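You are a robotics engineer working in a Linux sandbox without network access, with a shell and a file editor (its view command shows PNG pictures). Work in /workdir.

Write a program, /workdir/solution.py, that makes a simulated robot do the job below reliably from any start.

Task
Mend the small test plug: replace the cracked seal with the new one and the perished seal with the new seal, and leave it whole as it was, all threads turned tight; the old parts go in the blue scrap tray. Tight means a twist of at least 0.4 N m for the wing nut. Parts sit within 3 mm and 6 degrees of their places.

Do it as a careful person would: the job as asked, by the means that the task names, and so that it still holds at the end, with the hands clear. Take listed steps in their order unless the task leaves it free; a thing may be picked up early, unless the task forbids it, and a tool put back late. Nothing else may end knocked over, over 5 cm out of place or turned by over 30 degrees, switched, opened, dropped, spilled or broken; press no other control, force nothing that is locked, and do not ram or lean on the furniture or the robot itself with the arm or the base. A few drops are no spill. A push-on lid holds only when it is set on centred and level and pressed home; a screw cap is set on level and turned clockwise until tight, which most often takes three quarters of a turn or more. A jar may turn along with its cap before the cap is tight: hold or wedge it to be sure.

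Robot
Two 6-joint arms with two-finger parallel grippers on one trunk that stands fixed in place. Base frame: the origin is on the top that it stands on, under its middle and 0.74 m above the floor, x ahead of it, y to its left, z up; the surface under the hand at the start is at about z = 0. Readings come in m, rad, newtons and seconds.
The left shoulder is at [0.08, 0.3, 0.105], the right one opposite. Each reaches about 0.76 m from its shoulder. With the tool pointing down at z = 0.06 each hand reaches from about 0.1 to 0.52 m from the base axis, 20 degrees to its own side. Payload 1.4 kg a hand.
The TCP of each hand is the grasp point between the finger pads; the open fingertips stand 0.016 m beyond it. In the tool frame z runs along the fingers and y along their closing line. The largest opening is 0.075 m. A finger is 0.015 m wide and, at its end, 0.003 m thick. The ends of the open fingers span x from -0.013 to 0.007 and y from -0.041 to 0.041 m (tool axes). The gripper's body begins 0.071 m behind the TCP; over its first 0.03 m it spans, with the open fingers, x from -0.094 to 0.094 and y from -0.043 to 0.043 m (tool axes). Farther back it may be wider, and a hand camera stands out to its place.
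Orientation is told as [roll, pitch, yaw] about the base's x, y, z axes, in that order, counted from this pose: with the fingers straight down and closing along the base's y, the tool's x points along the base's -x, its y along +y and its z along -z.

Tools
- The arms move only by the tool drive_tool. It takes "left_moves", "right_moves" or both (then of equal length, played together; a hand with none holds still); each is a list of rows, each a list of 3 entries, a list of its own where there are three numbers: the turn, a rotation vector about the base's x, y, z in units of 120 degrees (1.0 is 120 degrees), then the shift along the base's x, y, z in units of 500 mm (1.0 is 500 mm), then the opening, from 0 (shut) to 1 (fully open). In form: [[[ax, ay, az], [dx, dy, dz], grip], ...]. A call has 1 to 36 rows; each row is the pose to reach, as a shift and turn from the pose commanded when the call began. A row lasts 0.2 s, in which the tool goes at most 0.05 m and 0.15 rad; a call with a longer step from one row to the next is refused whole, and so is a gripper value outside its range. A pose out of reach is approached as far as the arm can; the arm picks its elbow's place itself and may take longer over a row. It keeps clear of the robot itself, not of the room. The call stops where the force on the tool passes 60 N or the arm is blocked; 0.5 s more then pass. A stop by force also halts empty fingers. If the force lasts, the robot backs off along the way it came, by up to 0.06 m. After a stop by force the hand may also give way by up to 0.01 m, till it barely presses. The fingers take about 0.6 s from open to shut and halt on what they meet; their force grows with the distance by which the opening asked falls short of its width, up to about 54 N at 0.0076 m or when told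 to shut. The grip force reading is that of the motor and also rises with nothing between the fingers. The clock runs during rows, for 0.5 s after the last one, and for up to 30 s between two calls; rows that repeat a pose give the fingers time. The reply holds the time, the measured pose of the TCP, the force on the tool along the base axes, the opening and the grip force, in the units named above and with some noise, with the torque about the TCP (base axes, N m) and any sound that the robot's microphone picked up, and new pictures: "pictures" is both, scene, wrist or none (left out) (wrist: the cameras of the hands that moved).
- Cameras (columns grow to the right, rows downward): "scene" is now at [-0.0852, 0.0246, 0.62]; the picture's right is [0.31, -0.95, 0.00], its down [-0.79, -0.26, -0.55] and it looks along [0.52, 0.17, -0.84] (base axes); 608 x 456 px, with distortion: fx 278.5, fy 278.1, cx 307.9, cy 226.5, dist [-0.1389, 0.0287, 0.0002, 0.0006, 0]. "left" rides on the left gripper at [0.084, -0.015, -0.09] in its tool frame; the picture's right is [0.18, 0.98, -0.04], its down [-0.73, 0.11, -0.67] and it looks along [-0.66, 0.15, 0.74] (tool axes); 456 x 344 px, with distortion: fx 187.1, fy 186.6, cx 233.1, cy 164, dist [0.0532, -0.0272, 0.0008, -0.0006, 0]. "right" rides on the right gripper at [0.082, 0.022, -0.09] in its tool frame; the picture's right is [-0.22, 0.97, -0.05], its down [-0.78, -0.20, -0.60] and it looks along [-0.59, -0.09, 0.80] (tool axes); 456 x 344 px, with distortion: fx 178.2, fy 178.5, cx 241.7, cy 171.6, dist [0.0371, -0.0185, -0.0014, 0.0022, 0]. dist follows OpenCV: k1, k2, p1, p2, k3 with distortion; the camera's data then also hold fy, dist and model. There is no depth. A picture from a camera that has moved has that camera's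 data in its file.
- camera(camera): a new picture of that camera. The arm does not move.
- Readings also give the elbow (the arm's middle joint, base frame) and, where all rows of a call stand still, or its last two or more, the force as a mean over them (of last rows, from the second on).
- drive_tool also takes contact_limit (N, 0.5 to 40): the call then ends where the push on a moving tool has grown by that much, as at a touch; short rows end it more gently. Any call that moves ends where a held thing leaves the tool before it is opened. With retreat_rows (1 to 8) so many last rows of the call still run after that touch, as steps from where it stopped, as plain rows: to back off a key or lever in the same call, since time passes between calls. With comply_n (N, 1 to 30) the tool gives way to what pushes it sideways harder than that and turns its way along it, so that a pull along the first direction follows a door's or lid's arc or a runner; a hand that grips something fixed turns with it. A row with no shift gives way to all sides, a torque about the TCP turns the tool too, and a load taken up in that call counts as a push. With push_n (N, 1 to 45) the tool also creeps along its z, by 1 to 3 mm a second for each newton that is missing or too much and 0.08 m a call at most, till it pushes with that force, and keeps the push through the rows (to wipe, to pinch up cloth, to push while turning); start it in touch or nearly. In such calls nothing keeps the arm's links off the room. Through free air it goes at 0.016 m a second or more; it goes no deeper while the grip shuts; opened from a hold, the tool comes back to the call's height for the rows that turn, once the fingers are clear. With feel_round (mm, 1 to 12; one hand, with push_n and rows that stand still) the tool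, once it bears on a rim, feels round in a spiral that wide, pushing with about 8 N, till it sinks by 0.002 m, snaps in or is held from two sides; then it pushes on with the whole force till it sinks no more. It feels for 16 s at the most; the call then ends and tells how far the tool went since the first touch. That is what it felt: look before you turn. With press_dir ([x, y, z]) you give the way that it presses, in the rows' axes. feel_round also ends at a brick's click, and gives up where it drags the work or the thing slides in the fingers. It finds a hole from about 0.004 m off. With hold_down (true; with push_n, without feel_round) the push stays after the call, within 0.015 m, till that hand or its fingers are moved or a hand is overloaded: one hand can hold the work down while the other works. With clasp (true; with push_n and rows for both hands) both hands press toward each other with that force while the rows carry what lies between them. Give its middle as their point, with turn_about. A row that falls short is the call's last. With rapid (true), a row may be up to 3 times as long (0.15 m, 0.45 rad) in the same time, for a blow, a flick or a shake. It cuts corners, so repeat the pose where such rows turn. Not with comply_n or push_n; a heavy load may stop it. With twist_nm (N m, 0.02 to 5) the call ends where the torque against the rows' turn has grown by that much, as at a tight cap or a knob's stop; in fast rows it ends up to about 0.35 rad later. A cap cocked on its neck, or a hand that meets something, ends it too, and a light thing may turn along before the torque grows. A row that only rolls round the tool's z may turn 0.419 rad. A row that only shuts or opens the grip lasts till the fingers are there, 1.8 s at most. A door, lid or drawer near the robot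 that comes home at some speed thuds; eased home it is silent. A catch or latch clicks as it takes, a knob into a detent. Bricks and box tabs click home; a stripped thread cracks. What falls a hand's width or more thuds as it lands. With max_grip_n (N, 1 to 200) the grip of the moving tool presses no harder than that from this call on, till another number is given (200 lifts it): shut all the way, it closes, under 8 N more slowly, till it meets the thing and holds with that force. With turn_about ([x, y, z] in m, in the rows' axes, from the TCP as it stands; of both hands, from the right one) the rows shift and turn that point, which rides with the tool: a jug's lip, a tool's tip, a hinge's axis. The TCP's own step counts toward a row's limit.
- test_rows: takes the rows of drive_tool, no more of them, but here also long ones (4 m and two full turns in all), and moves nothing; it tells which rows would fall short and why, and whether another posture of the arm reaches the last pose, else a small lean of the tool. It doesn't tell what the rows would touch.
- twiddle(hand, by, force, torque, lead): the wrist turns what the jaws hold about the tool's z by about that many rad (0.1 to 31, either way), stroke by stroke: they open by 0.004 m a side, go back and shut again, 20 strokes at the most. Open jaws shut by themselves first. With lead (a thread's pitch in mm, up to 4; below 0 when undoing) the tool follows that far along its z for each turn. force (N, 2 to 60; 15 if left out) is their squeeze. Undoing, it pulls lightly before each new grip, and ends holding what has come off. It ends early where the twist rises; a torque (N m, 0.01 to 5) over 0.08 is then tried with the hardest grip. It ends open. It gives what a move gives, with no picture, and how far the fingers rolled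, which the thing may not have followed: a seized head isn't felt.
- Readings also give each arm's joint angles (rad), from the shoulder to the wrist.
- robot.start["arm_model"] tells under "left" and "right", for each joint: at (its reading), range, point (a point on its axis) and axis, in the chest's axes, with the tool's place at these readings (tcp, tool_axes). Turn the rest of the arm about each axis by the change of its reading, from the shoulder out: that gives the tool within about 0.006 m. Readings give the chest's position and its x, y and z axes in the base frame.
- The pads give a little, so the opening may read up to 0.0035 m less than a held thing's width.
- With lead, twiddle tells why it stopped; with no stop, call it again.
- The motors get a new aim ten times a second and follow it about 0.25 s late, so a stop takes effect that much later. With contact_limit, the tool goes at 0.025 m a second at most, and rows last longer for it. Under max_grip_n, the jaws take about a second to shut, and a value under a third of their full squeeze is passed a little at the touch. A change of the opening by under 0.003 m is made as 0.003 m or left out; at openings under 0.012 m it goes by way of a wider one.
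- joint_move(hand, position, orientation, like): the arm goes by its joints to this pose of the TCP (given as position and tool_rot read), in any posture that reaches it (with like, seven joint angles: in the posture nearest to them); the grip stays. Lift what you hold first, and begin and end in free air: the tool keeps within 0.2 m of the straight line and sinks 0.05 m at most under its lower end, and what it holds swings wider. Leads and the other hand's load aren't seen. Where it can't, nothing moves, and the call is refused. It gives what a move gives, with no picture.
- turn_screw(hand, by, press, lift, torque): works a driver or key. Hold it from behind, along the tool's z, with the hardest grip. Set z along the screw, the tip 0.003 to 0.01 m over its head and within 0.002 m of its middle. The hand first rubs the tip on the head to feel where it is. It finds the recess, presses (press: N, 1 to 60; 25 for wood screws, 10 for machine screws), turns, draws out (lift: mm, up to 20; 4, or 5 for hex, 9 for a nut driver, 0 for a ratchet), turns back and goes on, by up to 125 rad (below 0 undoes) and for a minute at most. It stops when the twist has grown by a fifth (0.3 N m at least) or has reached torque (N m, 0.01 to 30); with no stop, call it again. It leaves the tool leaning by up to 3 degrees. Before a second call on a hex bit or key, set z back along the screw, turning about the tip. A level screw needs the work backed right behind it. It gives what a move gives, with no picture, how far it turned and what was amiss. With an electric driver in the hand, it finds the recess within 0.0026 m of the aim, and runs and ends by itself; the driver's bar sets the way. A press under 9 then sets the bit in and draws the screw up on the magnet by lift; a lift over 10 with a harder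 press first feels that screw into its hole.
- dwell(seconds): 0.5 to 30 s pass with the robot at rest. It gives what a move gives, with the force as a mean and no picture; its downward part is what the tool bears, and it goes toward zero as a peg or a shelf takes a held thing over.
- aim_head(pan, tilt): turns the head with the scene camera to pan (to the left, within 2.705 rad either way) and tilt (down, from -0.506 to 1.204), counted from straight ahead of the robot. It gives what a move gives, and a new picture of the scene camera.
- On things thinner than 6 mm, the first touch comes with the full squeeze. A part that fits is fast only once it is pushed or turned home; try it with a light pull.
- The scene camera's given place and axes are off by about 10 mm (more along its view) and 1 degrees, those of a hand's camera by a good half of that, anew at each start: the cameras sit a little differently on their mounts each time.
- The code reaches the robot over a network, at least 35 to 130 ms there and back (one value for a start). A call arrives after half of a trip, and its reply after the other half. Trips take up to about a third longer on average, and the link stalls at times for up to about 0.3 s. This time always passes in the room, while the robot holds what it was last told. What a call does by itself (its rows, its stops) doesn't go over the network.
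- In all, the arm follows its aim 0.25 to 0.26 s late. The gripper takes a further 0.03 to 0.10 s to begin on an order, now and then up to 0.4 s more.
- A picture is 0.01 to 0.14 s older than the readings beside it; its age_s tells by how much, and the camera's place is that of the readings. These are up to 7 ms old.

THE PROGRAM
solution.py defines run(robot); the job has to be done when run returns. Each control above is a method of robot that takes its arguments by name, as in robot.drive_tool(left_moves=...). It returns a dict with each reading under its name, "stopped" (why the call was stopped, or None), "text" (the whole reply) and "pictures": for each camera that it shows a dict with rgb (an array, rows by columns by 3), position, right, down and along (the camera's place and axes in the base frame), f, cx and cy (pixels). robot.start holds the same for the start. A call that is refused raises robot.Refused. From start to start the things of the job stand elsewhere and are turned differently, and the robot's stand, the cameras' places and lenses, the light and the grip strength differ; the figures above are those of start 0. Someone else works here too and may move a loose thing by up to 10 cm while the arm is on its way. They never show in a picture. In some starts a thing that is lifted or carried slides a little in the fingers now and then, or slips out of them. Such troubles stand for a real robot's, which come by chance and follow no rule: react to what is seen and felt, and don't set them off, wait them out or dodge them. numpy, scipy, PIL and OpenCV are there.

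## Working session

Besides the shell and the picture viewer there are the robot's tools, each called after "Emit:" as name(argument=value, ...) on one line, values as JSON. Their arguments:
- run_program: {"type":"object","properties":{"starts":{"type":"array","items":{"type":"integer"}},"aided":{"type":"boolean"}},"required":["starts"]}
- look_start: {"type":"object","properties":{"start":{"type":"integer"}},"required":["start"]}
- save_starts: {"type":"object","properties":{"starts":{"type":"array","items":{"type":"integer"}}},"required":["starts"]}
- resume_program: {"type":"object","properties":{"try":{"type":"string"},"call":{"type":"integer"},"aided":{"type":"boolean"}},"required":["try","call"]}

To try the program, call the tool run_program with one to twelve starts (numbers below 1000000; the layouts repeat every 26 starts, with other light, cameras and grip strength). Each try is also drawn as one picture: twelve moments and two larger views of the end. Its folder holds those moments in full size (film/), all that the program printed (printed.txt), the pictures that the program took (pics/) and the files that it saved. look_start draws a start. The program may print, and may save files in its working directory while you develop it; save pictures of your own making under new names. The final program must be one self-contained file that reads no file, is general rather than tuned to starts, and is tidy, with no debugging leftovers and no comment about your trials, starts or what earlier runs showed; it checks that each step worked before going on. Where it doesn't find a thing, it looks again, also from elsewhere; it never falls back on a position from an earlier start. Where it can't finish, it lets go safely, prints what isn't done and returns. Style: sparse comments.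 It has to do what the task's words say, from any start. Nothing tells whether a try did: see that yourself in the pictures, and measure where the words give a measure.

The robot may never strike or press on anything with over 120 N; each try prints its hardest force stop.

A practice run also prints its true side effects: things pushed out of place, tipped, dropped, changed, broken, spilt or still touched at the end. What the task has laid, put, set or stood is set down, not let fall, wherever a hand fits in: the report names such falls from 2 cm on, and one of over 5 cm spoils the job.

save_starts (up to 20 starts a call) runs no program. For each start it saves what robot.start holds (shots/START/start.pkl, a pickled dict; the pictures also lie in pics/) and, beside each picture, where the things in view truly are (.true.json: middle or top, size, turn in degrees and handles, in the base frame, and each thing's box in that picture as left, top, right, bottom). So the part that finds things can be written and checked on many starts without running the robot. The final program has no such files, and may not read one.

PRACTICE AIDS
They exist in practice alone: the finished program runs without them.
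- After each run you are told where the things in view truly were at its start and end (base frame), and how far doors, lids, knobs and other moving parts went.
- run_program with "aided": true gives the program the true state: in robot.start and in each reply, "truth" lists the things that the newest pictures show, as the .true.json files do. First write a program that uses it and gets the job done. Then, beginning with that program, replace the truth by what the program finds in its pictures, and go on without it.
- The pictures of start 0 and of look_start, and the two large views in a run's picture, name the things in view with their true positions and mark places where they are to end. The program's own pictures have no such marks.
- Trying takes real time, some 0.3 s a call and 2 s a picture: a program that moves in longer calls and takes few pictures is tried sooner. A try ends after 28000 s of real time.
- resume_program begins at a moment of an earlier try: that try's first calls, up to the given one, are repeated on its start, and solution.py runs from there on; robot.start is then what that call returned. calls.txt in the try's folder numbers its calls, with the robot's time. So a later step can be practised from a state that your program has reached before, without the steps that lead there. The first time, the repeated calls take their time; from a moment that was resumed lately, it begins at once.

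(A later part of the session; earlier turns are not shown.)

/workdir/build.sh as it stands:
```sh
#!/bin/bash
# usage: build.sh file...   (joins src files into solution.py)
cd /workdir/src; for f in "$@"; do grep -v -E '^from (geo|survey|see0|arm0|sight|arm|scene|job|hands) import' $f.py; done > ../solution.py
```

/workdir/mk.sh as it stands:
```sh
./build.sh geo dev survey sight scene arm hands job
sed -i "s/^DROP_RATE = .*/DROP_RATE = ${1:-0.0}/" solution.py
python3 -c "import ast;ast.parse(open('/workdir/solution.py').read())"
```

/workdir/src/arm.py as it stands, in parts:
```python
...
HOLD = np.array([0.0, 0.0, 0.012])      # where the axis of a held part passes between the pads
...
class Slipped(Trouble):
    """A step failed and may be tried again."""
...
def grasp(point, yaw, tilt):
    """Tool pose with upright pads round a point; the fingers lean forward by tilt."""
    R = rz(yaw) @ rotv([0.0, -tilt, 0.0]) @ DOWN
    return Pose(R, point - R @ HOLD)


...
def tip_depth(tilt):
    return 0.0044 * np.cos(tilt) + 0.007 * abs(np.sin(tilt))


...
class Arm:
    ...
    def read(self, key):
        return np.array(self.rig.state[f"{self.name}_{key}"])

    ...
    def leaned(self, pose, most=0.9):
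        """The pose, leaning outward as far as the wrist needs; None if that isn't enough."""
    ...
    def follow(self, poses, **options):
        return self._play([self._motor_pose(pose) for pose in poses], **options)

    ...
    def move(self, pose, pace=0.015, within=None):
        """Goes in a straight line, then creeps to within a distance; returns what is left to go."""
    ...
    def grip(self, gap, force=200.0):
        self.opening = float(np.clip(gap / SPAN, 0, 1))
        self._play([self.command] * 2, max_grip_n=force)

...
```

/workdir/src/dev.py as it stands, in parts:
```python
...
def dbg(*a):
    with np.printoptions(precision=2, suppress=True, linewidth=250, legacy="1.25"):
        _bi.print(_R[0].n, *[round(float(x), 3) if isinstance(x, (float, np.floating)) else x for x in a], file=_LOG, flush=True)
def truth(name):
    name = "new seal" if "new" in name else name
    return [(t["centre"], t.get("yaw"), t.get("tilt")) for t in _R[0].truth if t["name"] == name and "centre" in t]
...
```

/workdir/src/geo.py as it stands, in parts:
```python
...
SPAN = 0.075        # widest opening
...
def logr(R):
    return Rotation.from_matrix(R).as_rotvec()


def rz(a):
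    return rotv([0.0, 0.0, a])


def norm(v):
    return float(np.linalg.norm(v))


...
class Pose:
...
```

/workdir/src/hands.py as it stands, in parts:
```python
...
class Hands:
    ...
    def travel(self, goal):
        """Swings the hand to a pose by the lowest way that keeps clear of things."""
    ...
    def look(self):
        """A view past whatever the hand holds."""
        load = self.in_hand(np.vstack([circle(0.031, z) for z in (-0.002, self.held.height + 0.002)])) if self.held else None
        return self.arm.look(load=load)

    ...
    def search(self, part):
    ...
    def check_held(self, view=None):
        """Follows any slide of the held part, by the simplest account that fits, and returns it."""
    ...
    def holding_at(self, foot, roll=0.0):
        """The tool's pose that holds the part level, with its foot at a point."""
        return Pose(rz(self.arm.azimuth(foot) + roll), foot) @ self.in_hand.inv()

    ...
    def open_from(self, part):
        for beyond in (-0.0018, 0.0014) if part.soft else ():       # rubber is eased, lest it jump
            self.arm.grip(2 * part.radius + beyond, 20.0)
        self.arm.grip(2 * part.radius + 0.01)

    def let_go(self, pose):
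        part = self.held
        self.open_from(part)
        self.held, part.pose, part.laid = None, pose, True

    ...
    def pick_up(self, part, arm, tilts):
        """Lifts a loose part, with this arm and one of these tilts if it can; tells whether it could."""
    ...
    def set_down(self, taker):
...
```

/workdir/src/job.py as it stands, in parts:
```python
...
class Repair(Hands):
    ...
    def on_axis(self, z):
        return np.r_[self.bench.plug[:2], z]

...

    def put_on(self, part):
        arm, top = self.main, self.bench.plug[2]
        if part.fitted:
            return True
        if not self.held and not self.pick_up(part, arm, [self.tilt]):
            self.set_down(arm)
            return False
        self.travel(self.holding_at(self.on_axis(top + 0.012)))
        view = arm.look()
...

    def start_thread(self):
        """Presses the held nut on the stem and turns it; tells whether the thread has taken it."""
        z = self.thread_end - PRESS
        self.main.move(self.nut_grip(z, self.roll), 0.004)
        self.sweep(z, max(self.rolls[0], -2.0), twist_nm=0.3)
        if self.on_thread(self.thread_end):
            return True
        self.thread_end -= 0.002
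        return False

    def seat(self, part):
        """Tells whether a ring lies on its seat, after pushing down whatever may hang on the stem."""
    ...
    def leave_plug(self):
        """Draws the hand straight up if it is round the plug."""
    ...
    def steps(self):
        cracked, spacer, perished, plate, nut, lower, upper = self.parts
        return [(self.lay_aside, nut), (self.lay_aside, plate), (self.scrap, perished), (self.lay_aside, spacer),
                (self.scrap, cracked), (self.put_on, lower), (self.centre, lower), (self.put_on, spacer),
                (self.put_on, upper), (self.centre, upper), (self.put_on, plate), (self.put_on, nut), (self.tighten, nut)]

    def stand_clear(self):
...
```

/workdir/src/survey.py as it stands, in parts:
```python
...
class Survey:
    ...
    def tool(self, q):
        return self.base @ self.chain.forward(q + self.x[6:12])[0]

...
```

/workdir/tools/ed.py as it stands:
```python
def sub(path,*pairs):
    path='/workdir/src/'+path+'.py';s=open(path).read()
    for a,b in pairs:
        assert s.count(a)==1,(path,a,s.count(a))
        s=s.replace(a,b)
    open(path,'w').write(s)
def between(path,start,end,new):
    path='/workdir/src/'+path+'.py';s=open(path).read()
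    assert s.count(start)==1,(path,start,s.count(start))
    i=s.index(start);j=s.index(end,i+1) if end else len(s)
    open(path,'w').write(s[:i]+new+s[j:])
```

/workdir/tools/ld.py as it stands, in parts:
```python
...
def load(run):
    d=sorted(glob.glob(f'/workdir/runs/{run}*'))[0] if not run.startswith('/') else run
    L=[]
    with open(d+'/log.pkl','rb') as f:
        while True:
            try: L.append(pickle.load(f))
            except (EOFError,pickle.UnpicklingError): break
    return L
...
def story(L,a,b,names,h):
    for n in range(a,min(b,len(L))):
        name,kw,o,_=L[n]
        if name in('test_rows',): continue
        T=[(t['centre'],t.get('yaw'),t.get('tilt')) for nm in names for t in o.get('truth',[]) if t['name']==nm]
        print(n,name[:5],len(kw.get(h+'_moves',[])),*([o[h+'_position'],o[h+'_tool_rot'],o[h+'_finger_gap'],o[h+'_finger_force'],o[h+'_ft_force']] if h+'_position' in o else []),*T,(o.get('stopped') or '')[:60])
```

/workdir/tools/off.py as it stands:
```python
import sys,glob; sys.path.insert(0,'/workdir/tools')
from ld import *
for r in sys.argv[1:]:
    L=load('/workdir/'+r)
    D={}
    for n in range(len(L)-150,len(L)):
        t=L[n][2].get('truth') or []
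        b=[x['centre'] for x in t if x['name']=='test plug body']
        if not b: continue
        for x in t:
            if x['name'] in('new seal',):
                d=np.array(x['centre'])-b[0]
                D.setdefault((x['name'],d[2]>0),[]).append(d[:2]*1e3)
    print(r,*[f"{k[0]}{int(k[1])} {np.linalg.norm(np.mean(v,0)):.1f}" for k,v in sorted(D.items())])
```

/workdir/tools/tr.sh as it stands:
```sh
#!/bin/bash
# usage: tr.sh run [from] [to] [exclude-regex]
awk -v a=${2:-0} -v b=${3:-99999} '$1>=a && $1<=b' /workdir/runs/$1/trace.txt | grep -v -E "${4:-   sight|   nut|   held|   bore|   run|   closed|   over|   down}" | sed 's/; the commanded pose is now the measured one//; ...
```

Emit:
run_program(starts=[64,82,66,49,69,70,71,72], aided=true)

```text
start 64: the program ran to its end; ended at 1037 s after 860 calls; force stops 0; side effects: none; picture: runs/025_start64/film.png
truly, at the start (base frame, m): new seal middle [0.445, -0.213, -0.003]; yellow spacer middle [0.366, -0.055, 0.07], turned -83.0 degrees; new seal middle [0.233, -0.048, -0.003]; pressure plate middle [0.366, -0.055, 0.093], turned -83.0 degrees; wing nut middle [0.366, -0.055, 0.114], turned -83.0 degrees; cracked seal middle [0.366, -0.055, 0.058]; perished seal middle [0.366, -0.055, 0.081]; blue scrap tray inside top [0.346, 0.21, -0.005], turned -59.0 degrees; blue scrap tray middle [0.346, 0.21, 0.006], turned -59.0 degrees; test plug body middle [0.366, -0.055, 0.069], turned -83.0 degrees; leaflet middle [0.651, -0.055, 0.126], turned -90.0 degrees
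truly, at the end (base frame, m): new seal middle [0.365, -0.056, 0.082]; yellow spacer middle [0.366, -0.056, 0.07], turned -28.0 degrees; new seal middle [0.366, -0.056, 0.058]; pressure plate middle [0.365, -0.055, 0.093], turned -37.0 degrees; wing nut middle [0.366, -0.055, 0.115], turned 41.0 degrees; cracked seal middle [0.363, 0.182, 0.001]; perished seal middle [0.329, 0.238, 0.001]; blue scrap tray inside top [0.346, 0.21, -0.005], turned -59.0 degrees; blue scrap tray middle [0.346, 0.21, 0.006], turned -59.0 degrees; test plug body middle [0.366, -0.055, 0.069], turned -85.0 degrees
The plug is mended and tight, and the old seals are in the scrap tray.

start 82: the program ran to its end; ended at 1233 s after 1031 calls; force stops 0; side effects: none; picture: runs/025_start82/film.png
truly, at the start (base frame, m): new seal middle [0.463, 0.063, -0.004]; yellow spacer middle [0.385, 0.042, 0.063], turned -96.0 degrees; new seal middle [0.176, -0.215, -0.004]; pressure plate middle [0.385, 0.042, 0.085], turned -96.0 degrees; wing nut middle [0.385, 0.042, 0.104], turned -96.0 degrees; cracked seal middle [0.385, 0.042, 0.053]; perished seal middle [0.385, 0.042, 0.074]; blue scrap tray inside top [0.361, 0.349, -0.006], turned -99.0 degrees; blue scrap tray middle [0.361, 0.349, 0.006], turned -99.0 degrees; test plug body middle [0.385, 0.042, 0.063], turned -96.0 degrees; leaflet middle [0.663, -0.017, 0.134], turned -96.0 degrees
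truly, at the end (base frame, m): new seal middle [0.385, 0.042, 0.074]; yellow spacer middle [0.385, 0.042, 0.063], turned -42.0 degrees; new seal middle [0.383, 0.041, 0.053]; pressure plate middle [0.384, 0.042, 0.085], turned -68.0 degrees; wing nut middle [0.385, 0.042, 0.104], turned -57.0 degrees; cracked seal middle [0.369, 0.379, 0.0]; perished seal middle [0.357, 0.315, 0.0]; blue scrap tray inside top [0.361, 0.349, -0.006], turned -99.0 degrees; blue scrap tray middle [0.361, 0.349, 0.006], turned -99.0 degrees; test plug body middle [0.385, 0.042, 0.063], turned -98.0 degrees
The plug is mended and tight, and the old seals are in the scrap tray.

start 66: the program ran to its end; ended at 1122 s after 839 calls; force stops 0; side effects: none; picture: runs/025_start66/film.png
truly, at the start (base frame, m): new seal middle [0.111, 0.101, 0.004]; yellow spacer middle [0.394, 0.139, 0.076], turned -140.0 degrees; new seal middle [0.25, 0.146, 0.004]; pressure plate middle [0.394, 0.139, 0.099], turned -140.0 degrees; wing nut middle [0.394, 0.139, 0.12], turned -140.0 degrees; cracked seal middle [0.395, 0.139, 0.065]; perished seal middle [0.395, 0.139, 0.087]; blue scrap tray inside top [0.54, 0.369, 0.002], turned -175.0 degrees; test plug body middle [0.394, 0.139, 0.075], turned -140.0 degrees; blue scrap tray middle [0.54, 0.369, 0.013], turned -175.0 degrees; leaflet middle [0.526, -0.077, 0.125], turned -130.0 degrees
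truly, at the end (base frame, m): new seal middle [0.394, 0.139, 0.087]; yellow spacer middle [0.394, 0.139, 0.076], turned -119.0 degrees; new seal middle [0.393, 0.139, 0.065]; pressure plate middle [0.394, 0.139, 0.099], turned -127.0 degrees; wing nut middle [0.394, 0.139, 0.12], turned -149.0 degrees; cracked seal middle [0.575, 0.373, 0.008]; perished seal middle [0.502, 0.364, 0.008]; blue scrap tray inside top [0.54, 0.369, 0.002], turned -175.0 degrees; test plug body middle [0.394, 0.139, 0.075], turned -142.0 degrees; blue scrap tray middle [0.54, 0.369, 0.013], turned -175.0 degrees; leaflet middle [0.526, -0.077, 0.125], turned -130.0 degrees
The plug is mended and tight, and the old seals are in the scrap tray.

start 49: the program ran to its end; ended at 1225 s after 990 calls; force stops 0; side effects: none; picture: runs/025_start49/film.png
truly, at the start (base frame, m): new seal middle [0.262, -0.148, 0.001]; yellow spacer middle [0.315, -0.018, 0.077], turned -83.0 degrees; new seal middle [0.269, -0.267, 0.001]; pressure plate middle [0.315, -0.018, 0.101], turned -83.0 degrees; wing nut middle [0.315, -0.018, 0.124], turned -83.0 degrees; cracked seal middle [0.316, -0.017, 0.065]; perished seal middle [0.316, -0.017, 0.089]; blue scrap tray inside top [0.228, 0.238, -0.002], turned -63.0 degrees; blue scrap tray middle [0.228, 0.238, 0.009], turned -63.0 degrees; test plug body middle [0.315, -0.018, 0.076], turned -83.0 degrees; leaflet middle [0.585, 0.019, 0.125], turned -91.0 degrees
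truly, at the end (base frame, m): new seal middle [0.315, -0.018, 0.09]; yellow spacer middle [0.315, -0.018, 0.078], turned -50.0 degrees; new seal middle [0.315, -0.018, 0.065]; pressure plate middle [0.315, -0.017, 0.102], turned -56.0 degrees; wing nut middle [0.315, -0.017, 0.124], turned 21.0 degrees; cracked seal middle [0.212, 0.268, 0.005]; perished seal middle [0.243, 0.209, 0.005]; blue scrap tray inside top [0.228, 0.238, -0.002], turned -63.0 degrees; blue scrap tray middle [0.228, 0.238, 0.009], turned -63.0 degrees; test plug body middle [0.315, -0.017, 0.076], turned -85.0 degrees; leaflet middle [0.585, 0.019, 0.125], turned -91.0 degrees
The plug is mended and tight, and the old seals are in the scrap tray.

start 69: the program ran to its end; ended at 1083 s after 921 calls; force stops 0; side effects: none; picture: runs/025_start69/film.png
truly, at the start (base frame, m): new seal middle [0.293, -0.007, 0.004]; yellow spacer middle [0.378, 0.142, 0.075], turned -130.0 degrees; new seal middle [0.224, 0.17, 0.004]; pressure plate middle [0.378, 0.142, 0.098], turned -130.0 degrees; wing nut middle [0.378, 0.142, 0.119], turned -130.0 degrees; cracked seal middle [0.378, 0.142, 0.064]; perished seal middle [0.378, 0.142, 0.086]; blue scrap tray inside top [0.495, 0.377, 0.001], turned -84.0 degrees; test plug body middle [0.378, 0.142, 0.074], turned -130.0 degrees; blue scrap tray middle [0.495, 0.377, 0.013], turned -84.0 degrees; leaflet middle [0.542, 0.01, 0.136], turned -137.0 degrees
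truly, at the end (base frame, m): new seal middle [0.377, 0.14, 0.087]; yellow spacer middle [0.378, 0.142, 0.075], turned -77.0 degrees; new seal middle [0.377, 0.141, 0.064]; pressure plate middle [0.377, 0.141, 0.098], turned -92.0 degrees; wing nut middle [0.378, 0.142, 0.119], turned -9.0 degrees; cracked seal middle [0.492, 0.409, 0.008]; perished seal middle [0.5, 0.343, 0.008]; blue scrap tray inside top [0.495, 0.377, 0.001], turned -84.0 degrees; test plug body middle [0.378, 0.142, 0.074], turned -133.0 degrees; blue scrap tray middle [0.495, 0.377, 0.013], turned -84.0 degrees; leaflet middle [0.542, 0.01, 0.136], turned -137.0 degrees
The plug is mended and tight, and the old seals are in the scrap tray.

start 70: the program ran to its end; ended at 1033 s after 779 calls; force stops 0; side effects: none; picture: runs/025_start70/film.png
truly, at the start (base frame, m): new seal middle [0.299, -0.01, -0.002]; yellow spacer middle [0.392, 0.216, 0.067], turned -139.0 degrees; new seal middle [0.34, 0.066, -0.002]; pressure plate middle [0.392, 0.216, 0.089], turned -139.0 degrees; wing nut middle [0.392, 0.216, 0.109], turned -139.0 degrees; cracked seal middle [0.392, 0.216, 0.056]; perished seal middle [0.392, 0.216, 0.078]; blue scrap tray inside top [0.56, 0.314, -0.004], turned -162.0 degrees; test plug body middle [0.392, 0.216, 0.066], turned -139.0 degrees; blue scrap tray middle [0.56, 0.314, 0.007], turned -162.0 degrees; leaflet middle [0.619, 0.02, 0.127], turned -145.0 degrees
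truly, at the end (base frame, m): new seal middle [0.391, 0.217, 0.078]; yellow spacer middle [0.391, 0.217, 0.067], turned -99.0 degrees; new seal middle [0.393, 0.217, 0.056]; pressure plate middle [0.391, 0.216, 0.089], turned -86.0 degrees; wing nut middle [0.392, 0.217, 0.109], turned 168.0 degrees; cracked seal middle [0.596, 0.318, 0.002]; perished seal middle [0.532, 0.305, 0.002]; blue scrap tray inside top [0.56, 0.314, -0.004], turned -162.0 degrees; test plug body middle [0.392, 0.217, 0.066], turned -141.0 degrees; blue scrap tray middle [0.56, 0.314, 0.007], turned -162.0 degrees
The plug is mended and tight, and the old seals are in the scrap tray.

start 71: the program ran to its end; ended at 1028 s after 769 calls; force stops 0; side effects: none; picture: runs/025_start71/film.png
truly, at the start (base frame, m): new seal middle [0.292, 0.157, -0.003]; yellow spacer middle [0.38, 0.236, 0.067], turned -141.0 degrees; new seal middle [0.11, 0.091, -0.003]; pressure plate middle [0.38, 0.236, 0.089], turned -141.0 degrees; wing nut middle [0.38, 0.236, 0.11], turned -141.0 degrees; cracked seal middle [0.38, 0.236, 0.056]; perished seal middle [0.38, 0.236, 0.078]; blue scrap tray inside top [0.59, 0.418, -0.005], turned -136.0 degrees; test plug body middle [0.38, 0.236, 0.066], turned -141.0 degrees; blue scrap tray middle [0.59, 0.418, 0.006], turned -136.0 degrees; leaflet middle [0.516, 0.029, 0.117], turned -156.0 degrees
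truly, at the end (base frame, m): new seal middle [0.381, 0.235, 0.056]; yellow spacer middle [0.38, 0.236, 0.067], turned -113.0 degrees; new seal middle [0.38, 0.235, 0.078]; pressure plate middle [0.379, 0.236, 0.089], turned -128.0 degrees; wing nut middle [0.38, 0.236, 0.11], turned -97.0 degrees; cracked seal middle [0.619, 0.453, 0.001]; perished seal middle [0.567, 0.399, 0.001]; blue scrap tray inside top [0.59, 0.418, -0.005], turned -136.0 degrees; test plug body middle [0.38, 0.236, 0.066], turned -143.0 degrees; leaflet middle [0.516, 0.029, 0.117], turned -156.0 degrees; blue scrap tray middle [0.59, 0.418, 0.006], turned -136.0 degrees
The plug is mended and tight, and the old seals are in the scrap tray.

start 72: the program ran to its end; ended at 1101 s after 910 calls; force stops 0; side effects: none; picture: runs/025_start72/film.png
truly, at the start (base frame, m): new seal middle [0.347, -0.214, -0.002]; yellow spacer middle [0.34, -0.037, 0.074], turned -44.0 degrees; new seal middle [0.454, -0.064, -0.002]; pressure plate middle [0.34, -0.037, 0.098], turned -44.0 degrees; wing nut middle [0.34, -0.037, 0.12], turned -44.0 degrees; cracked seal middle [0.34, -0.036, 0.062]; perished seal middle [0.34, -0.036, 0.086]; blue scrap tray inside top [0.258, 0.166, -0.005], turned -34.0 degrees; blue scrap tray middle [0.258, 0.166, 0.005], turned -34.0 degrees; test plug body middle [0.34, -0.037, 0.073], turned -44.0 degrees; leaflet middle [0.573, 0.175, 0.133], turned -45.0 degrees
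truly, at the end (base frame, m): new seal middle [0.339, -0.036, 0.062]; yellow spacer middle [0.339, -0.037, 0.074], turned -27.0 degrees; new seal middle [0.34, -0.037, 0.086]; pressure plate middle [0.339, -0.037, 0.098], turned -34.0 degrees; wing nut middle [0.34, -0.037, 0.12], turned -114.0 degrees; cracked seal middle [0.291, 0.155, 0.002]; perished seal middle [0.232, 0.182, 0.002]; blue scrap tray inside top [0.258, 0.166, -0.005], turned -34.0 degrees; blue scrap tray middle [0.258, 0.166, 0.005], turned -34.0 degrees; test plug body middle [0.34, -0.037, 0.073], turned -46.0 degrees; leaflet middle [0.573, 0.175, 0.133], turned -45.0 degrees
The plug is mended and tight, and the old seals are in the scrap tray.
```

```bash
cd /workdir && python3 tools/off.py runs/025*; for r in 025_start82 025_start69 025_start64; do echo == $r; grep -E "centre|SLIPPED" runs/$r/trace.txt | sed 's/, None//g' | cut -c1-190; done
```

```text
runs/025_start49 new seal0 0.8 new seal1 0.8
runs/025_start64 new seal0 0.9 new seal1 0.9
runs/025_start66 new seal0 0.5 new seal1 0.1
runs/025_start69 new seal0 0.9 new seal1 1.1
runs/025_start70 new seal0 1.1 new seal1 0.9
runs/025_start71 new seal0 1.3 new seal1 1.0
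runs/025_start72 new seal0 2.1 new seal1 0.1
runs/025_start82 new seal0 2.7 new seal1 0.1
== 025_start82
262 SLIPPED stopped in row 4 (left hand): the held thing left the tool; the commanded pose is now the measured one [([0.384, 0.042, 0.085], -29.0, 0)]
265 SLIPPED the pressure plate isn't in the hand [([0.384, 0.042, 0.085], -29.0, 0)]
294 SLIPPED stopped in row 7 (left hand): the held thing left the tool; the commanded pose is now the measured one [([0.308, 0.048, -0.005], -21.0, 180)]
296 SLIPPED the pressure plate isn't in the hand [([0.308, 0.048, -0.005], -20.0, 180)]
571 STEP centre lower new seal
578    centre 46.5 8.9 [ 0.52 -0.11  0.4 ] [([0.463, 0.063, -0.004]), ([0.384, 0.042, 0.053])] [([0.385, 0.042, 0.063], -94.0, 0)]
581    centred [0.53 0.3  0.94] [([0.463, 0.063, -0.004]), ([0.384, 0.042, 0.053])] [([0.385, 0.042, 0.063], -94.0, 0)]
589    centre 46.9 11.8 [0.49 0.97 1.86] [([0.463, 0.063, -0.004]), ([0.384, 0.042, 0.053])] [([0.385, 0.042, 0.063], -95.0, 0)]
592    centred [0.62 0.51 1.46] [([0.463, 0.063, -0.004]), ([0.384, 0.042, 0.053])] [([0.385, 0.042, 0.063], -95.0, 0)]
717 STEP centre upper new seal
725    centre 44.6 11.0 [-0.    0.65 -0.97] [([0.385, 0.042, 0.074]), ([0.384, 0.04, 0.053])] [([0.385, 0.042, 0.063], -95.0, 0)]
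728    centred [-0.11  0.74 -0.65] [([0.385, 0.042, 0.075]), ([0.384, 0.04, 0.053])] [([0.385, 0.042, 0.063], -95.0, 0)]
736    centre 44.6 12.0 [0.08 0.49 3.1 ] [([0.385, 0.042, 0.075]), ([0.384, 0.041, 0.053])] [([0.385, 0.042, 0.063], -95.0, 0)]
739    centred [0.01 0.55 3.1 ] [([0.385, 0.042, 0.075]), ([0.384, 0.04, 0.053])] [([0.385, 0.042, 0.063], -95.0, 0)]
== 025_start69
194 SLIPPED stopped in row 19 (left hand): the held thing left the tool; the commanded pose is now the measured one [([0.343, 0.252, 0.013], 166.0, 0)]
196 SLIPPED the wing nut isn't in the hand [([0.343, 0.252, 0.013], 166.0, 0)]
392 SLIPPED the lower new seal caught on the stem [([0.293, -0.007, 0.004]), ([0.378, 0.143, 0.125])]
447 STEP centre lower new seal
455    centre 49.0 15.6 [-0.6   0.2  -0.44] [([0.293, -0.007, 0.004]), ([0.378, 0.141, 0.064])] [([0.378, 0.142, 0.074], -129.0, 0)]
458    centred [-0.82  0.69  0.15] [([0.293, -0.007, 0.004]), ([0.378, 0.141, 0.064])] [([0.378, 0.142, 0.074], -129.0, 0)]
466    centre 50.2 11.4 [-1.56  0.34 -0.73] [([0.293, -0.007, 0.004]), ([0.378, 0.141, 0.064])] [([0.378, 0.142, 0.074], -130.0, 0)]
469    centred [-0.46  0.29 -0.67] [([0.293, -0.007, 0.004]), ([0.378, 0.141, 0.064])] [([0.378, 0.142, 0.074], -130.0, 0)]
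549 SLIPPED the upper new seal caught on the stem [([0.379, 0.143, 0.125]), ([0.378, 0.141, 0.064])]
604 STEP centre upper new seal
608    centre 47.5 13.4 [-0.62 -0.21 -1.78] [([0.379, 0.141, 0.087]), ([0.378, 0.141, 0.064])] [([0.378, 0.142, 0.074], -130.0, 0)]
611    centred [-0.3   0.39 -1.78] [([0.379, 0.141, 0.087]), ([0.378, 0.141, 0.064])] [([0.378, 0.142, 0.074], -130.0, 0)]
616    centre 47.1 10.5 [ 0.42 -0.06  1.13] [([0.379, 0.141, 0.087]), ([0.379, 0.141, 0.064])] [([0.379, 0.142, 0.074], -130.0, 0)]
619    centred [ 0.42 -0.06  1.13] [([0.379, 0.141, 0.087]), ([0.379, 0.141, 0.064])] [([0.379, 0.142, 0.074], -130.0, 0)]
648 SLIPPED stopped in row 3 (left hand): the held thing left the tool; the commanded pose is now the measured one [([0.26, 0.079, 0.002], -97.0, 0)]
650 SLIPPED the pressure plate isn't in the hand [([0.26, 0.079, 0.002], -97.0, 0)]
== 025_start64
506 STEP centre lower new seal
514    centre 50.4 12.9 [-0.52  0.75 -0.19] [([0.445, -0.213, -0.003]), ([0.366, -0.057, 0.059])] [([0.366, -0.056, 0.069], -82.0, 0)]
517    centred [-0.14  0.68 -0.23] [([0.445, -0.213, -0.003]), ([0.366, -0.057, 0.059])] [([0.366, -0.056, 0.069], -82.0, 0)]
523    centre 50.0 11.9 [-0.14  0.76  2.95] [([0.445, -0.213, -0.003]), ([0.366, -0.056, 0.059])] [([0.366, -0.056, 0.069], -82.0, 0)]
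526    centred [-0.01  1.4   3.35] [([0.445, -0.213, -0.003]), ([0.366, -0.056, 0.059])] [([0.366, -0.056, 0.069], -82.0, 0)]
615 STEP centre upper new seal
623    centre 48.2 12.8 [-1.    0.9   1.36] [([0.365, -0.056, 0.082]), ([0.366, -0.056, 0.059])] [([0.366, -0.056, 0.069], -82.0, 0)]
626    centred [-0.89  0.76  1.36] [([0.365, -0.057, 0.082]), ([0.366, -0.056, 0.059])] [([0.366, -0.056, 0.069], -82.0, 0)]
631    centre 48.2 12.1 [-0.7   0.32  1.14] [([0.366, -0.056, 0.082]), ([0.366, -0.056, 0.059])] [([0.366, -0.056, 0.069], -82.0, 0)]
634    centred [-0.74  0.3   1.14] [([0.366, -0.056, 0.082]), ([0.366, -0.056, 0.059])] [([0.366, -0.056, 0.069], -82.0, 0)]
```

```bash
cd /workdir && W=230 bash tools/tr.sh 025_start69 360 447 "   nut" | sed 's/, None//g'; W=230 bash tools/tr.sh 025_start69 520 552 "   nut" | sed 's/, None//g'; grep survey runs/025_start69/trace.txt; python3 - <<'E'
import sys; sys.path.insert(0,'tools')
from ld import *
L=load('025_start82')
story(L,628,650,['new seal','yellow spacer'],'left')
E
```

```text
360 in tray [480.66 371.73 0. ] [168.25 108.25] [array([483.41, 337.48, 4.5 ]), array([477.41, 402.23, 4.5 ])] [([0.495, 0.377, 0.013], -84.0, 0)]
360 STEP put_on lower new seal
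361 pick lower new seal left [209.5 165.5 0. ] 0.0 0.0 -0.0
366 sight lower new seal [207.75 168. 0. ] 0.685 new seal 1.0 -0.247
374 sight lower new seal [207.75 167.75 0. ] 0.615 new seal 0.811 -0.25
377 closed lower new seal 45.2 3.1 [-0.74 0. 17.8 ] [ 0.39 -0.56 17.05]
377 held lower new seal [0.53 0.53 0.54] [-0. 0. -0. -0. 0. -0.] 45.2 3.1
380 held lower new seal [0.58 0.58 0.59] [-0. 0. -0. 0. -0. 0.] 45.2 3.2
   (+2)
392 entered [ 0.52 -0.87 -7.16] [ 0. -0. 0.] [([0.293, -0.007, 0.004]), ([0.378, 0.143, 0.125])] [([0.378, 0.141, 0.074], -129.0, 0)]
392 SLIPPED the lower new seal caught on the stem [([0.293, -0.007, 0.004]), ([0.378, 0.143, 0.125])]
395 held lower new seal [0.59 0.6 0.61] [-0. 0. -0. -0. 0. -0.] 45.2 3.1
395 spot [152. 104. 0.] 0.427
400 held lower new seal [0.54 0.56 0.57] [-0. 0. -0. 0. 0. -0.] 45.2 2.8
408 sight lower new seal [152.75 105.75 0. ] 0.664 new seal 0.932 -0.248
409 pick lower new seal left [152.75 105.75 0. ] 0.0 0.0 -0.0
414 sight lower new seal [152.25 105.75 0. ] 0.68 new seal 0.969 -0.25
418 sight lower new seal [152.75 105.75 0. ] 0.658 new seal 0.767 -0.249
421 closed lower new seal 45.2 2.5 [-1.17 0. 17.73] [-0.8 0.06 17.73]
421 held lower new seal [0.55 0.55 0.55] [-0. 0. -0. -0. -0. -0.] 45.2 2.5
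424 held lower new seal [0.58 0.58 0.58] [-0. 0. -0. -0. -0. 0.] 45.2 3.4
   (+2)
434 entered [-0.77 -0.83 -1.11] [ 0. -0. 0.] [([0.293, -0.007, 0.004]), ([0.379, 0.142, 0.117])] [([0.378, 0.141, 0.074], -129.0, 0)]
447 bore [-0.8 -0.8 0. ] 0.703
447 on stem lower new seal [0.6 0.53 0.54 0.47] 0 new seal [-0.52 1.2 ]
447 STEP centre lower new seal
522 sight upper new seal [275. -8.75 0. ] 0.62 new seal 1.0 0.007
522 sight upper new seal [346. 123.75 0. ] 0.422 new seal 0.033 0.558
   (+1)
534 closed upper new seal 44.8 3.3 [ 1.51 0. 15.83] [ 1.69 0.31 15.46]
534 held upper new seal [0.45 0.45 0.46] [-0. 0. -0. 0. 0. 0.] 44.8 3.3
537 held upper new seal [0.6 0.61 0.61] [-0. 0. -0. -0. -0. 0.] 44.8 3.5
   (+2)
549 entered [ 0.18 0.71 -8.28] [ 0. -0. 0.] [([0.379, 0.143, 0.125]), ([0.378, 0.141, 0.064])] [([0.378, 0.142, 0.074], -130.0, 0)]
549 SLIPPED the upper new seal caught on the stem [([0.379, 0.143, 0.125]), ([0.378, 0.141, 0.064])]
552 held upper new seal [0.57 0.59 0.59] [-0. 0. -0. 0. -0. 0.] 44.8 3.5
552 spot [352. 336. 0.] 0.396
43 survey left [0.19 0.06 0.  ] [-6.52  5.05  2.88 -0.66 -0.3  -0.03  0.    0.35  0.86  2.98 -1.37  0.03 -1.34 -0.03 -1.06] [0, 177, 251, 135, 153, 205, 163, 223, 210] 2
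628 drive 5 [0.3827, 0.0392, 0.1127] [-0.002, -0.125, -0.613] 0.0439 30.9 [0.5, -1.3, -0.5] ([0.463, 0.063, -0.004], None, None) ([0.384, 0.042, 0.053], None, None) ([0.386, 0.041, 0.096], -38.0, 1) 
629 drive 1 [0.3827, 0.0393, 0.1127] [-0.002, -0.125, -0.613] 0.0439 31.0 [1.4, -0.5, -0.5] ([0.463, 0.063, -0.004], None, None) ([0.384, 0.042, 0.053], None, None) ([0.386, 0.041, 0.096], -38.0, 1) 
630 camer 0 ([0.463, 0.063, -0.004], None, None) ([0.384, 0.042, 0.053], None, None) ([0.386, 0.041, 0.096], -38.0, 1) 
631 drive 5 [0.3816, 0.0396, 0.08] [-0.002, -0.133, -0.614] 0.0439 30.7 [2.9, -0.7, 2.8] ([0.463, 0.063, -0.004], None, None) ([0.384, 0.041, 0.053], None, None) ([0.385, 0.041, 0.064], -38.0, 1) 
632 drive 2 [0.3821, 0.0398, 0.0774] [0.0, -0.133, -0.612] 0.0551 0.1 [-0.1, 0.6, 0.6] ([0.463, 0.063, -0.004], None, None) ([0.384, 0.041, 0.053], None, None) ([0.385, 0.042, 0.064], -38.0, 0) 
633 drive 2 [0.3821, 0.0396, 0.0778] [-0.002, -0.133, -0.612] 0.0749 0.1 [-0.6, 0.8, -1.3] ([0.463, 0.063, -0.004], None, None) ([0.384, 0.041, 0.053], None, None) ([0.385, 0.042, 0.064], -38.0, 0) 
634 drive 6 [0.3834, 0.0394, 0.1401] [-0.002, -0.147, -0.612] 0.0749 0.0 [-1.8, 2.0, -1.7] ([0.463, 0.063, -0.004], None, None) ([0.384, 0.041, 0.053], None, None) ([0.385, 0.042, 0.064], -38.0, 0) 
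635 drive 2 [0.3834, 0.0392, 0.1403] [-0.002, -0.147, -0.612] 0.0749 0.0 [-0.7, 0.8, -0.2] ([0.463, 0.063, -0.004], None, None) ([0.384, 0.041, 0.053], None, None) ([0.385, 0.042, 0.064], -38.0, 0) 
637 drive 1 [0.3834, 0.0392, 0.1403] [-0.002, -0.147, -0.612] 0.0749 0.1 [-1.1, -0.3, -0.6] ([0.463, 0.063, -0.004], None, None) ([0.384, 0.041, 0.053], None, None) ([0.385, 0.042, 0.064], -38.0, 0) 
638 drive 1 [0.3834, 0.0392, 0.1403] [-0.002, -0.147, -0.612] 0.0749 0.1 [-0.7, 0.7, -0.3] ([0.463, 0.063, -0.004], None, None) ([0.384, 0.041, 0.053], None, None) ([0.385, 0.042, 0.064], -38.0, 0) 
639 camer 0 ([0.463, 0.063, -0.004], None, None) ([0.384, 0.041, 0.053], None, None) ([0.385, 0.042, 0.064], -38.0, 0) 
643 drive 2 [0.3833, 0.0395, 0.1398] [-0.005, -0.145, -0.61] 0.065 0.0 [-0.8, -0.1, 0.2] ([0.463, 0.063, -0.004], None, None) ([0.384, 0.041, 0.053], None, None) ([0.385, 0.042, 0.064], -38.0, 0) 
645 drive 19 [0.465, 0.071, 0.0608] [-0.005, -0.567, -2.08] 0.065 0.0 [-3.7, 1.5, -1.0] ([0.463, 0.063, -0.004], None, None) ([0.384, 0.041, 0.053], None, None) ([0.385, 0.042, 0.064], -38.0, 0) 
646 drive 1 [0.4647, 0.0698, 0.0604] [-0.005, -0.567, -2.082] 0.065 0.0 [-0.6, 1.0, -0.6] ([0.463, 0.063, -0.004], None, None) ([0.384, 0.041, 0.053], None, None) ([0.385, 0.042, 0.064], -38.0, 0) 
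647 camer 0 ([0.463, 0.063, -0.004], None, None) ([0.384, 0.041, 0.053], None, None) ([0.385, 0.042, 0.064], -38.0, 0) 
648 drive 2 [0.4638, 0.0703, 0.0364] [-0.019, -0.569, -2.076] 0.065 0.0 [1.6, -0.8, 0.9] ([0.463, 0.063, -0.004], None, None) ([0.384, 0.041, 0.053], None, None) ([0.385, 0.042, 0.064], -38.0, 0) 
649 drive 3 [0.4636, 0.0702, 0.0143] [-0.016, -0.567, -2.075] 0.065 0.0 [0.2, 0.0, 0.5] ([0.463, 0.063, -0.004], None, None) ([0.384, 0.041, 0.053], None, None) ([0.385, 0.042, 0.064], -38.0, 0) 
```

```bash
cd /workdir && grep -H "caught" runs/0[12]*/trace.txt | cut -c1-110; python3 - <<'E'
import glob,re
import numpy as np
for r in sorted(glob.glob('runs/02[3-5]*/trace.txt')):
    out=[]
    for l in open(r):
        if 'STEP' in l: name=l.split()[-1]
        if 'entered' in l:
            v=[float(x) for x in re.search(r'\[(.*?)\]',l).group(1).split()]
            out.append(f"{name[:2]} {v[2]:5.1f}")
    print(r[5:16],' '.join(out))
E
```

```text
runs/019_start19/trace.txt:527 SLIPPED the wing nut caught on the stem [([0.382, 0.236, 0.128], 168.0, 3)]
runs/020_start18/trace.txt:665 SLIPPED the pressure plate caught on the stem [([0.391, 0.216, 0.1], -96.0, 2)]
runs/020_start18/trace.txt:764 SLIPPED the wing nut caught on the stem [([0.395, 0.216, 0.129], -16.0, 10)]
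runs/020_start18/trace.txt:845 SLIPPED the wing nut caught on the stem [([0.393, 0.216, 0.128], -17.0, 9)]
runs/020_start18/trace.txt:887 SLIPPED the wing nut caught on the stem [([0.393, 0.216, 0.128], -16.0, 10)]
runs/020_start18/trace.txt:931 SLIPPED the wing nut caught on the stem [([0.394, 0.216, 0.128], -17.0, 8)]
runs/020_start18/trace.txt:975 SLIPPED the wing nut caught on the stem [([0.394, 0.215, 0.128], -15.0, 9)]
runs/020_start18/trace.txt:1017 SLIPPED the wing nut caught on the stem [([0.393, 0.215, 0.128], -16.0, 8)]
runs/025_start69/trace.txt:392 SLIPPED the lower new seal caught on the stem [([0.293, -0.007, 0.004], None, N
runs/025_start69/trace.txt:549 SLIPPED the upper new seal caught on the stem [([0.379, 0.143, 0.125], None, No
023_start44 se   0.7 sp   0.9 se  -1.5 pl  -0.7 nu   0.5
023_start46 se  -1.5 sp  -0.0 se   0.3 pl   0.4 nu   0.2
023_start48 se   3.9 sp   0.2 se   0.6 pl  -1.3 nu  -0.5
023_start49 se  -1.5 sp   1.6 se   0.2 pl  -0.2 nu  -1.3
023_start50 se  -2.4 sp  -0.5 se  -2.6 pl  -1.6 nu   0.1
023_start51 se  -0.3 sp   2.9 se   3.6 pl   0.3 nu  -0.9
023_start54 se  -0.5 sp  -2.1 se   3.9 pl   2.3 nu  -0.4
023_start60 se   0.8 sp   0.1 se   0.1 pl   2.6 nu  -0.2
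024_start61 se  -0.5 sp  -0.4 se  -3.2 pl  -0.5 nu  -2.4
024_start62 se   0.3 sp   2.3 se   2.2 pl   0.2 nu  -1.5
024_start63 se  -1.0 sp  -0.5 se  -2.5 pl  -0.1 nu  -2.3
024_start64 se  -0.9 sp  -0.7 se  -0.7 pl   7.1 nu   1.0
024_start65 se  -0.7 sp  -2.6 se  -0.9 pl  -3.5 nu  -2.0
024_start66 se   2.5 sp   1.5 se   0.1 pl  -0.9 nu  -2.3
024_start67 se   1.0 sp  -1.2 se  -2.0 pl  -1.8 nu  -1.0
024_start68 se  -0.2 sp   2.4 se   1.7 pl  -0.1 nu   1.0
024_start73 se  -0.3 sp  -1.1 se  -2.5 pl   0.4 nu  -0.5
024_start78 se  -1.6 sp   0.5 se   1.4 pl  -1.6 nu  -1.2
024_start82 se   2.1 sp  -1.5 se   0.9 pl   1.5 nu   0.8
024_start86 se  -4.5 sp  -2.2 se  -0.5 pl   1.5 nu  -0.0
025_start49 se  -1.0 sp   2.1 se  -1.7 pl   0.3 nu   0.2
025_start64 se   2.4 sp  -0.2 se  -1.0 pl   0.0 nu  -0.5
025_start66 se   2.5 sp   2.2 se  -0.4 pl   0.2 nu   0.2
025_start69 se  -7.2 se  -1.1 sp   2.5 se  -8.3 se   0.6 pl   0.6 nu   0.9
025_start70 se   0.6 sp  -0.9 se   1.5 pl  -0.8 nu  -1.0
025_start71 se   1.0 sp  -0.4 se   0.1 pl  -2.3 nu  -1.1
025_start72 se   1.6 sp   0.0 se   2.0 pl  -1.2 nu   0.3
025_start82 se   2.1 sp   2.6 se  -0.1 pl   0.5 nu   0.8
```

```bash
cd /workdir && python3 - <<'E'
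import sys; sys.path.insert(0,'tools')
from ed import *
between('job','    def put_on(self, part):','    def start_thread(self):',
'''    def hold_on_axis(self, z, offset, pace, within=None):
        pose = self.main.leaned(self.holding_at(self.on_axis(z) + offset), 0.15)
        if pose is None:
            raise Slipped(f"the {self.held.name} hangs askew")
        return self.main.move(pose, pace, within)

    def slip_over_stem(self, z):
        """Lowers the held part over the stem's end, feeling for it; returns the hand's offset from the axis."""
        arm, top = self.main, self.bench.plug[2]
        self.travel(self.holding_at(self.on_axis(top + 0.012)))
        view = arm.look()
        self.check_held(view)
        sighted = arm.pose.p - view.tool.p
        for aside in ((0, 0, 0), (0, 1, 0), (0, -1, 0), (1, 0, 0), (-1, 0, 0)):
            offset = sighted + 0.0015 * rz(self.azimuth) @ aside
            self.hold_on_axis(top + 0.003, offset, 0.004, within=0.0006)
            left = self.hold_on_axis(z, offset, 0.003)
            slide = self.check_held()
            dbg("   entered", left * 1e3, slide.p * 1e3, truth(self.held.name), truth("test plug body"))
            if (slide(HOLD) - HOLD)[2] < -0.004 or norm(logr(slide.R)) > 0.2:
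                break
            if left[2] > -0.0065:
                return offset
        raise Slipped(f"the {self.held.name} caught on the stem")

    def put_on(self, part):
        if part.fitted:
            return True
        if not self.held and not self.pick_up(part, self.main, [self.tilt]):
            self.set_down(self.main)
            return False
        top = self.bench.plug[2]
        offset = self.slip_over_stem(max(self.thread_end, top - 0.008) if part is self.nut else top - 0.012)
        if part is not self.nut:
            # A rigid ring stops just short of its seat, where it would drag the seal along.
            self.hold_on_axis(part.seat + (0.0 if part.soft else 0.003), offset, 0.008, within=0.0015)
        elif not self.start_thread():
            self.leave_plug()
            return False
        self.let_go(Pose(p=self.on_axis(0.0)))
        part.fitted = True
        self.leave_plug()
        if part is not self.nut and not self.seat(part):
            raise Slipped(f"the {part.name} isn't on its seat")
        return True

    def centre(self, seal):
        """Lines both seals up with the plug's flange by closing the fingers on them from two sides."""
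        arm, level = self.main, self.on_axis(self.parts[0].seat - 0.006 + tip_depth(0.0))
        poses = [arm.leaned(grasp(level, self.azimuth + roll, 0.0)) for roll in np.linspace(0.0, 1.5, 12)]
        if not self.put_on(seal) or None in poses:
            return seal.fitted
        for way in (poses[:1], poses[1:]):
            arm.grip(SPAN)
            arm.follow(way, pace=0.015)
            arm.move(way[-1], within=0.0008)
            arm.grip(seal.grip, 12.0)
            dbg("   centre", arm.gap * 1e3, arm.read("finger_force"), (arm.pose.p - way[-1].p) * 1e3, truth("new"), truth("test plug body"))
            self.open_from(seal)
            dbg("   centred", (arm.pose.p - way[-1].p) * 1e3, truth("new"), truth("test plug body"))
        self.leave_plug()
        return self.seat(seal)

''')
sub('job',("""        return [(self.lay_aside, nut), (self.lay_aside, plate), (self.scrap, perished), (self.lay_aside, spacer),
                (self.scrap, cracked), (self.put_on, lower), (self.centre, lower), (self.put_on, spacer),
                (self.put_on, upper), (self.centre, upper), (self.put_on, plate), (self.put_on, nut), (self.tighten, nut)]
""","""        return [(self.lay_aside, nut), (self.lay_aside, plate), (self.scrap, perished), (self.lay_aside, spacer),
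                (self.scrap, cracked), (self.put_on, lower), (self.put_on, spacer), (self.put_on, upper),
                (self.centre, upper), (self.put_on, plate), (self.put_on, nut), (self.tighten, nut)]
"""))
E
bash mk.sh
```

```text
(no output)
```

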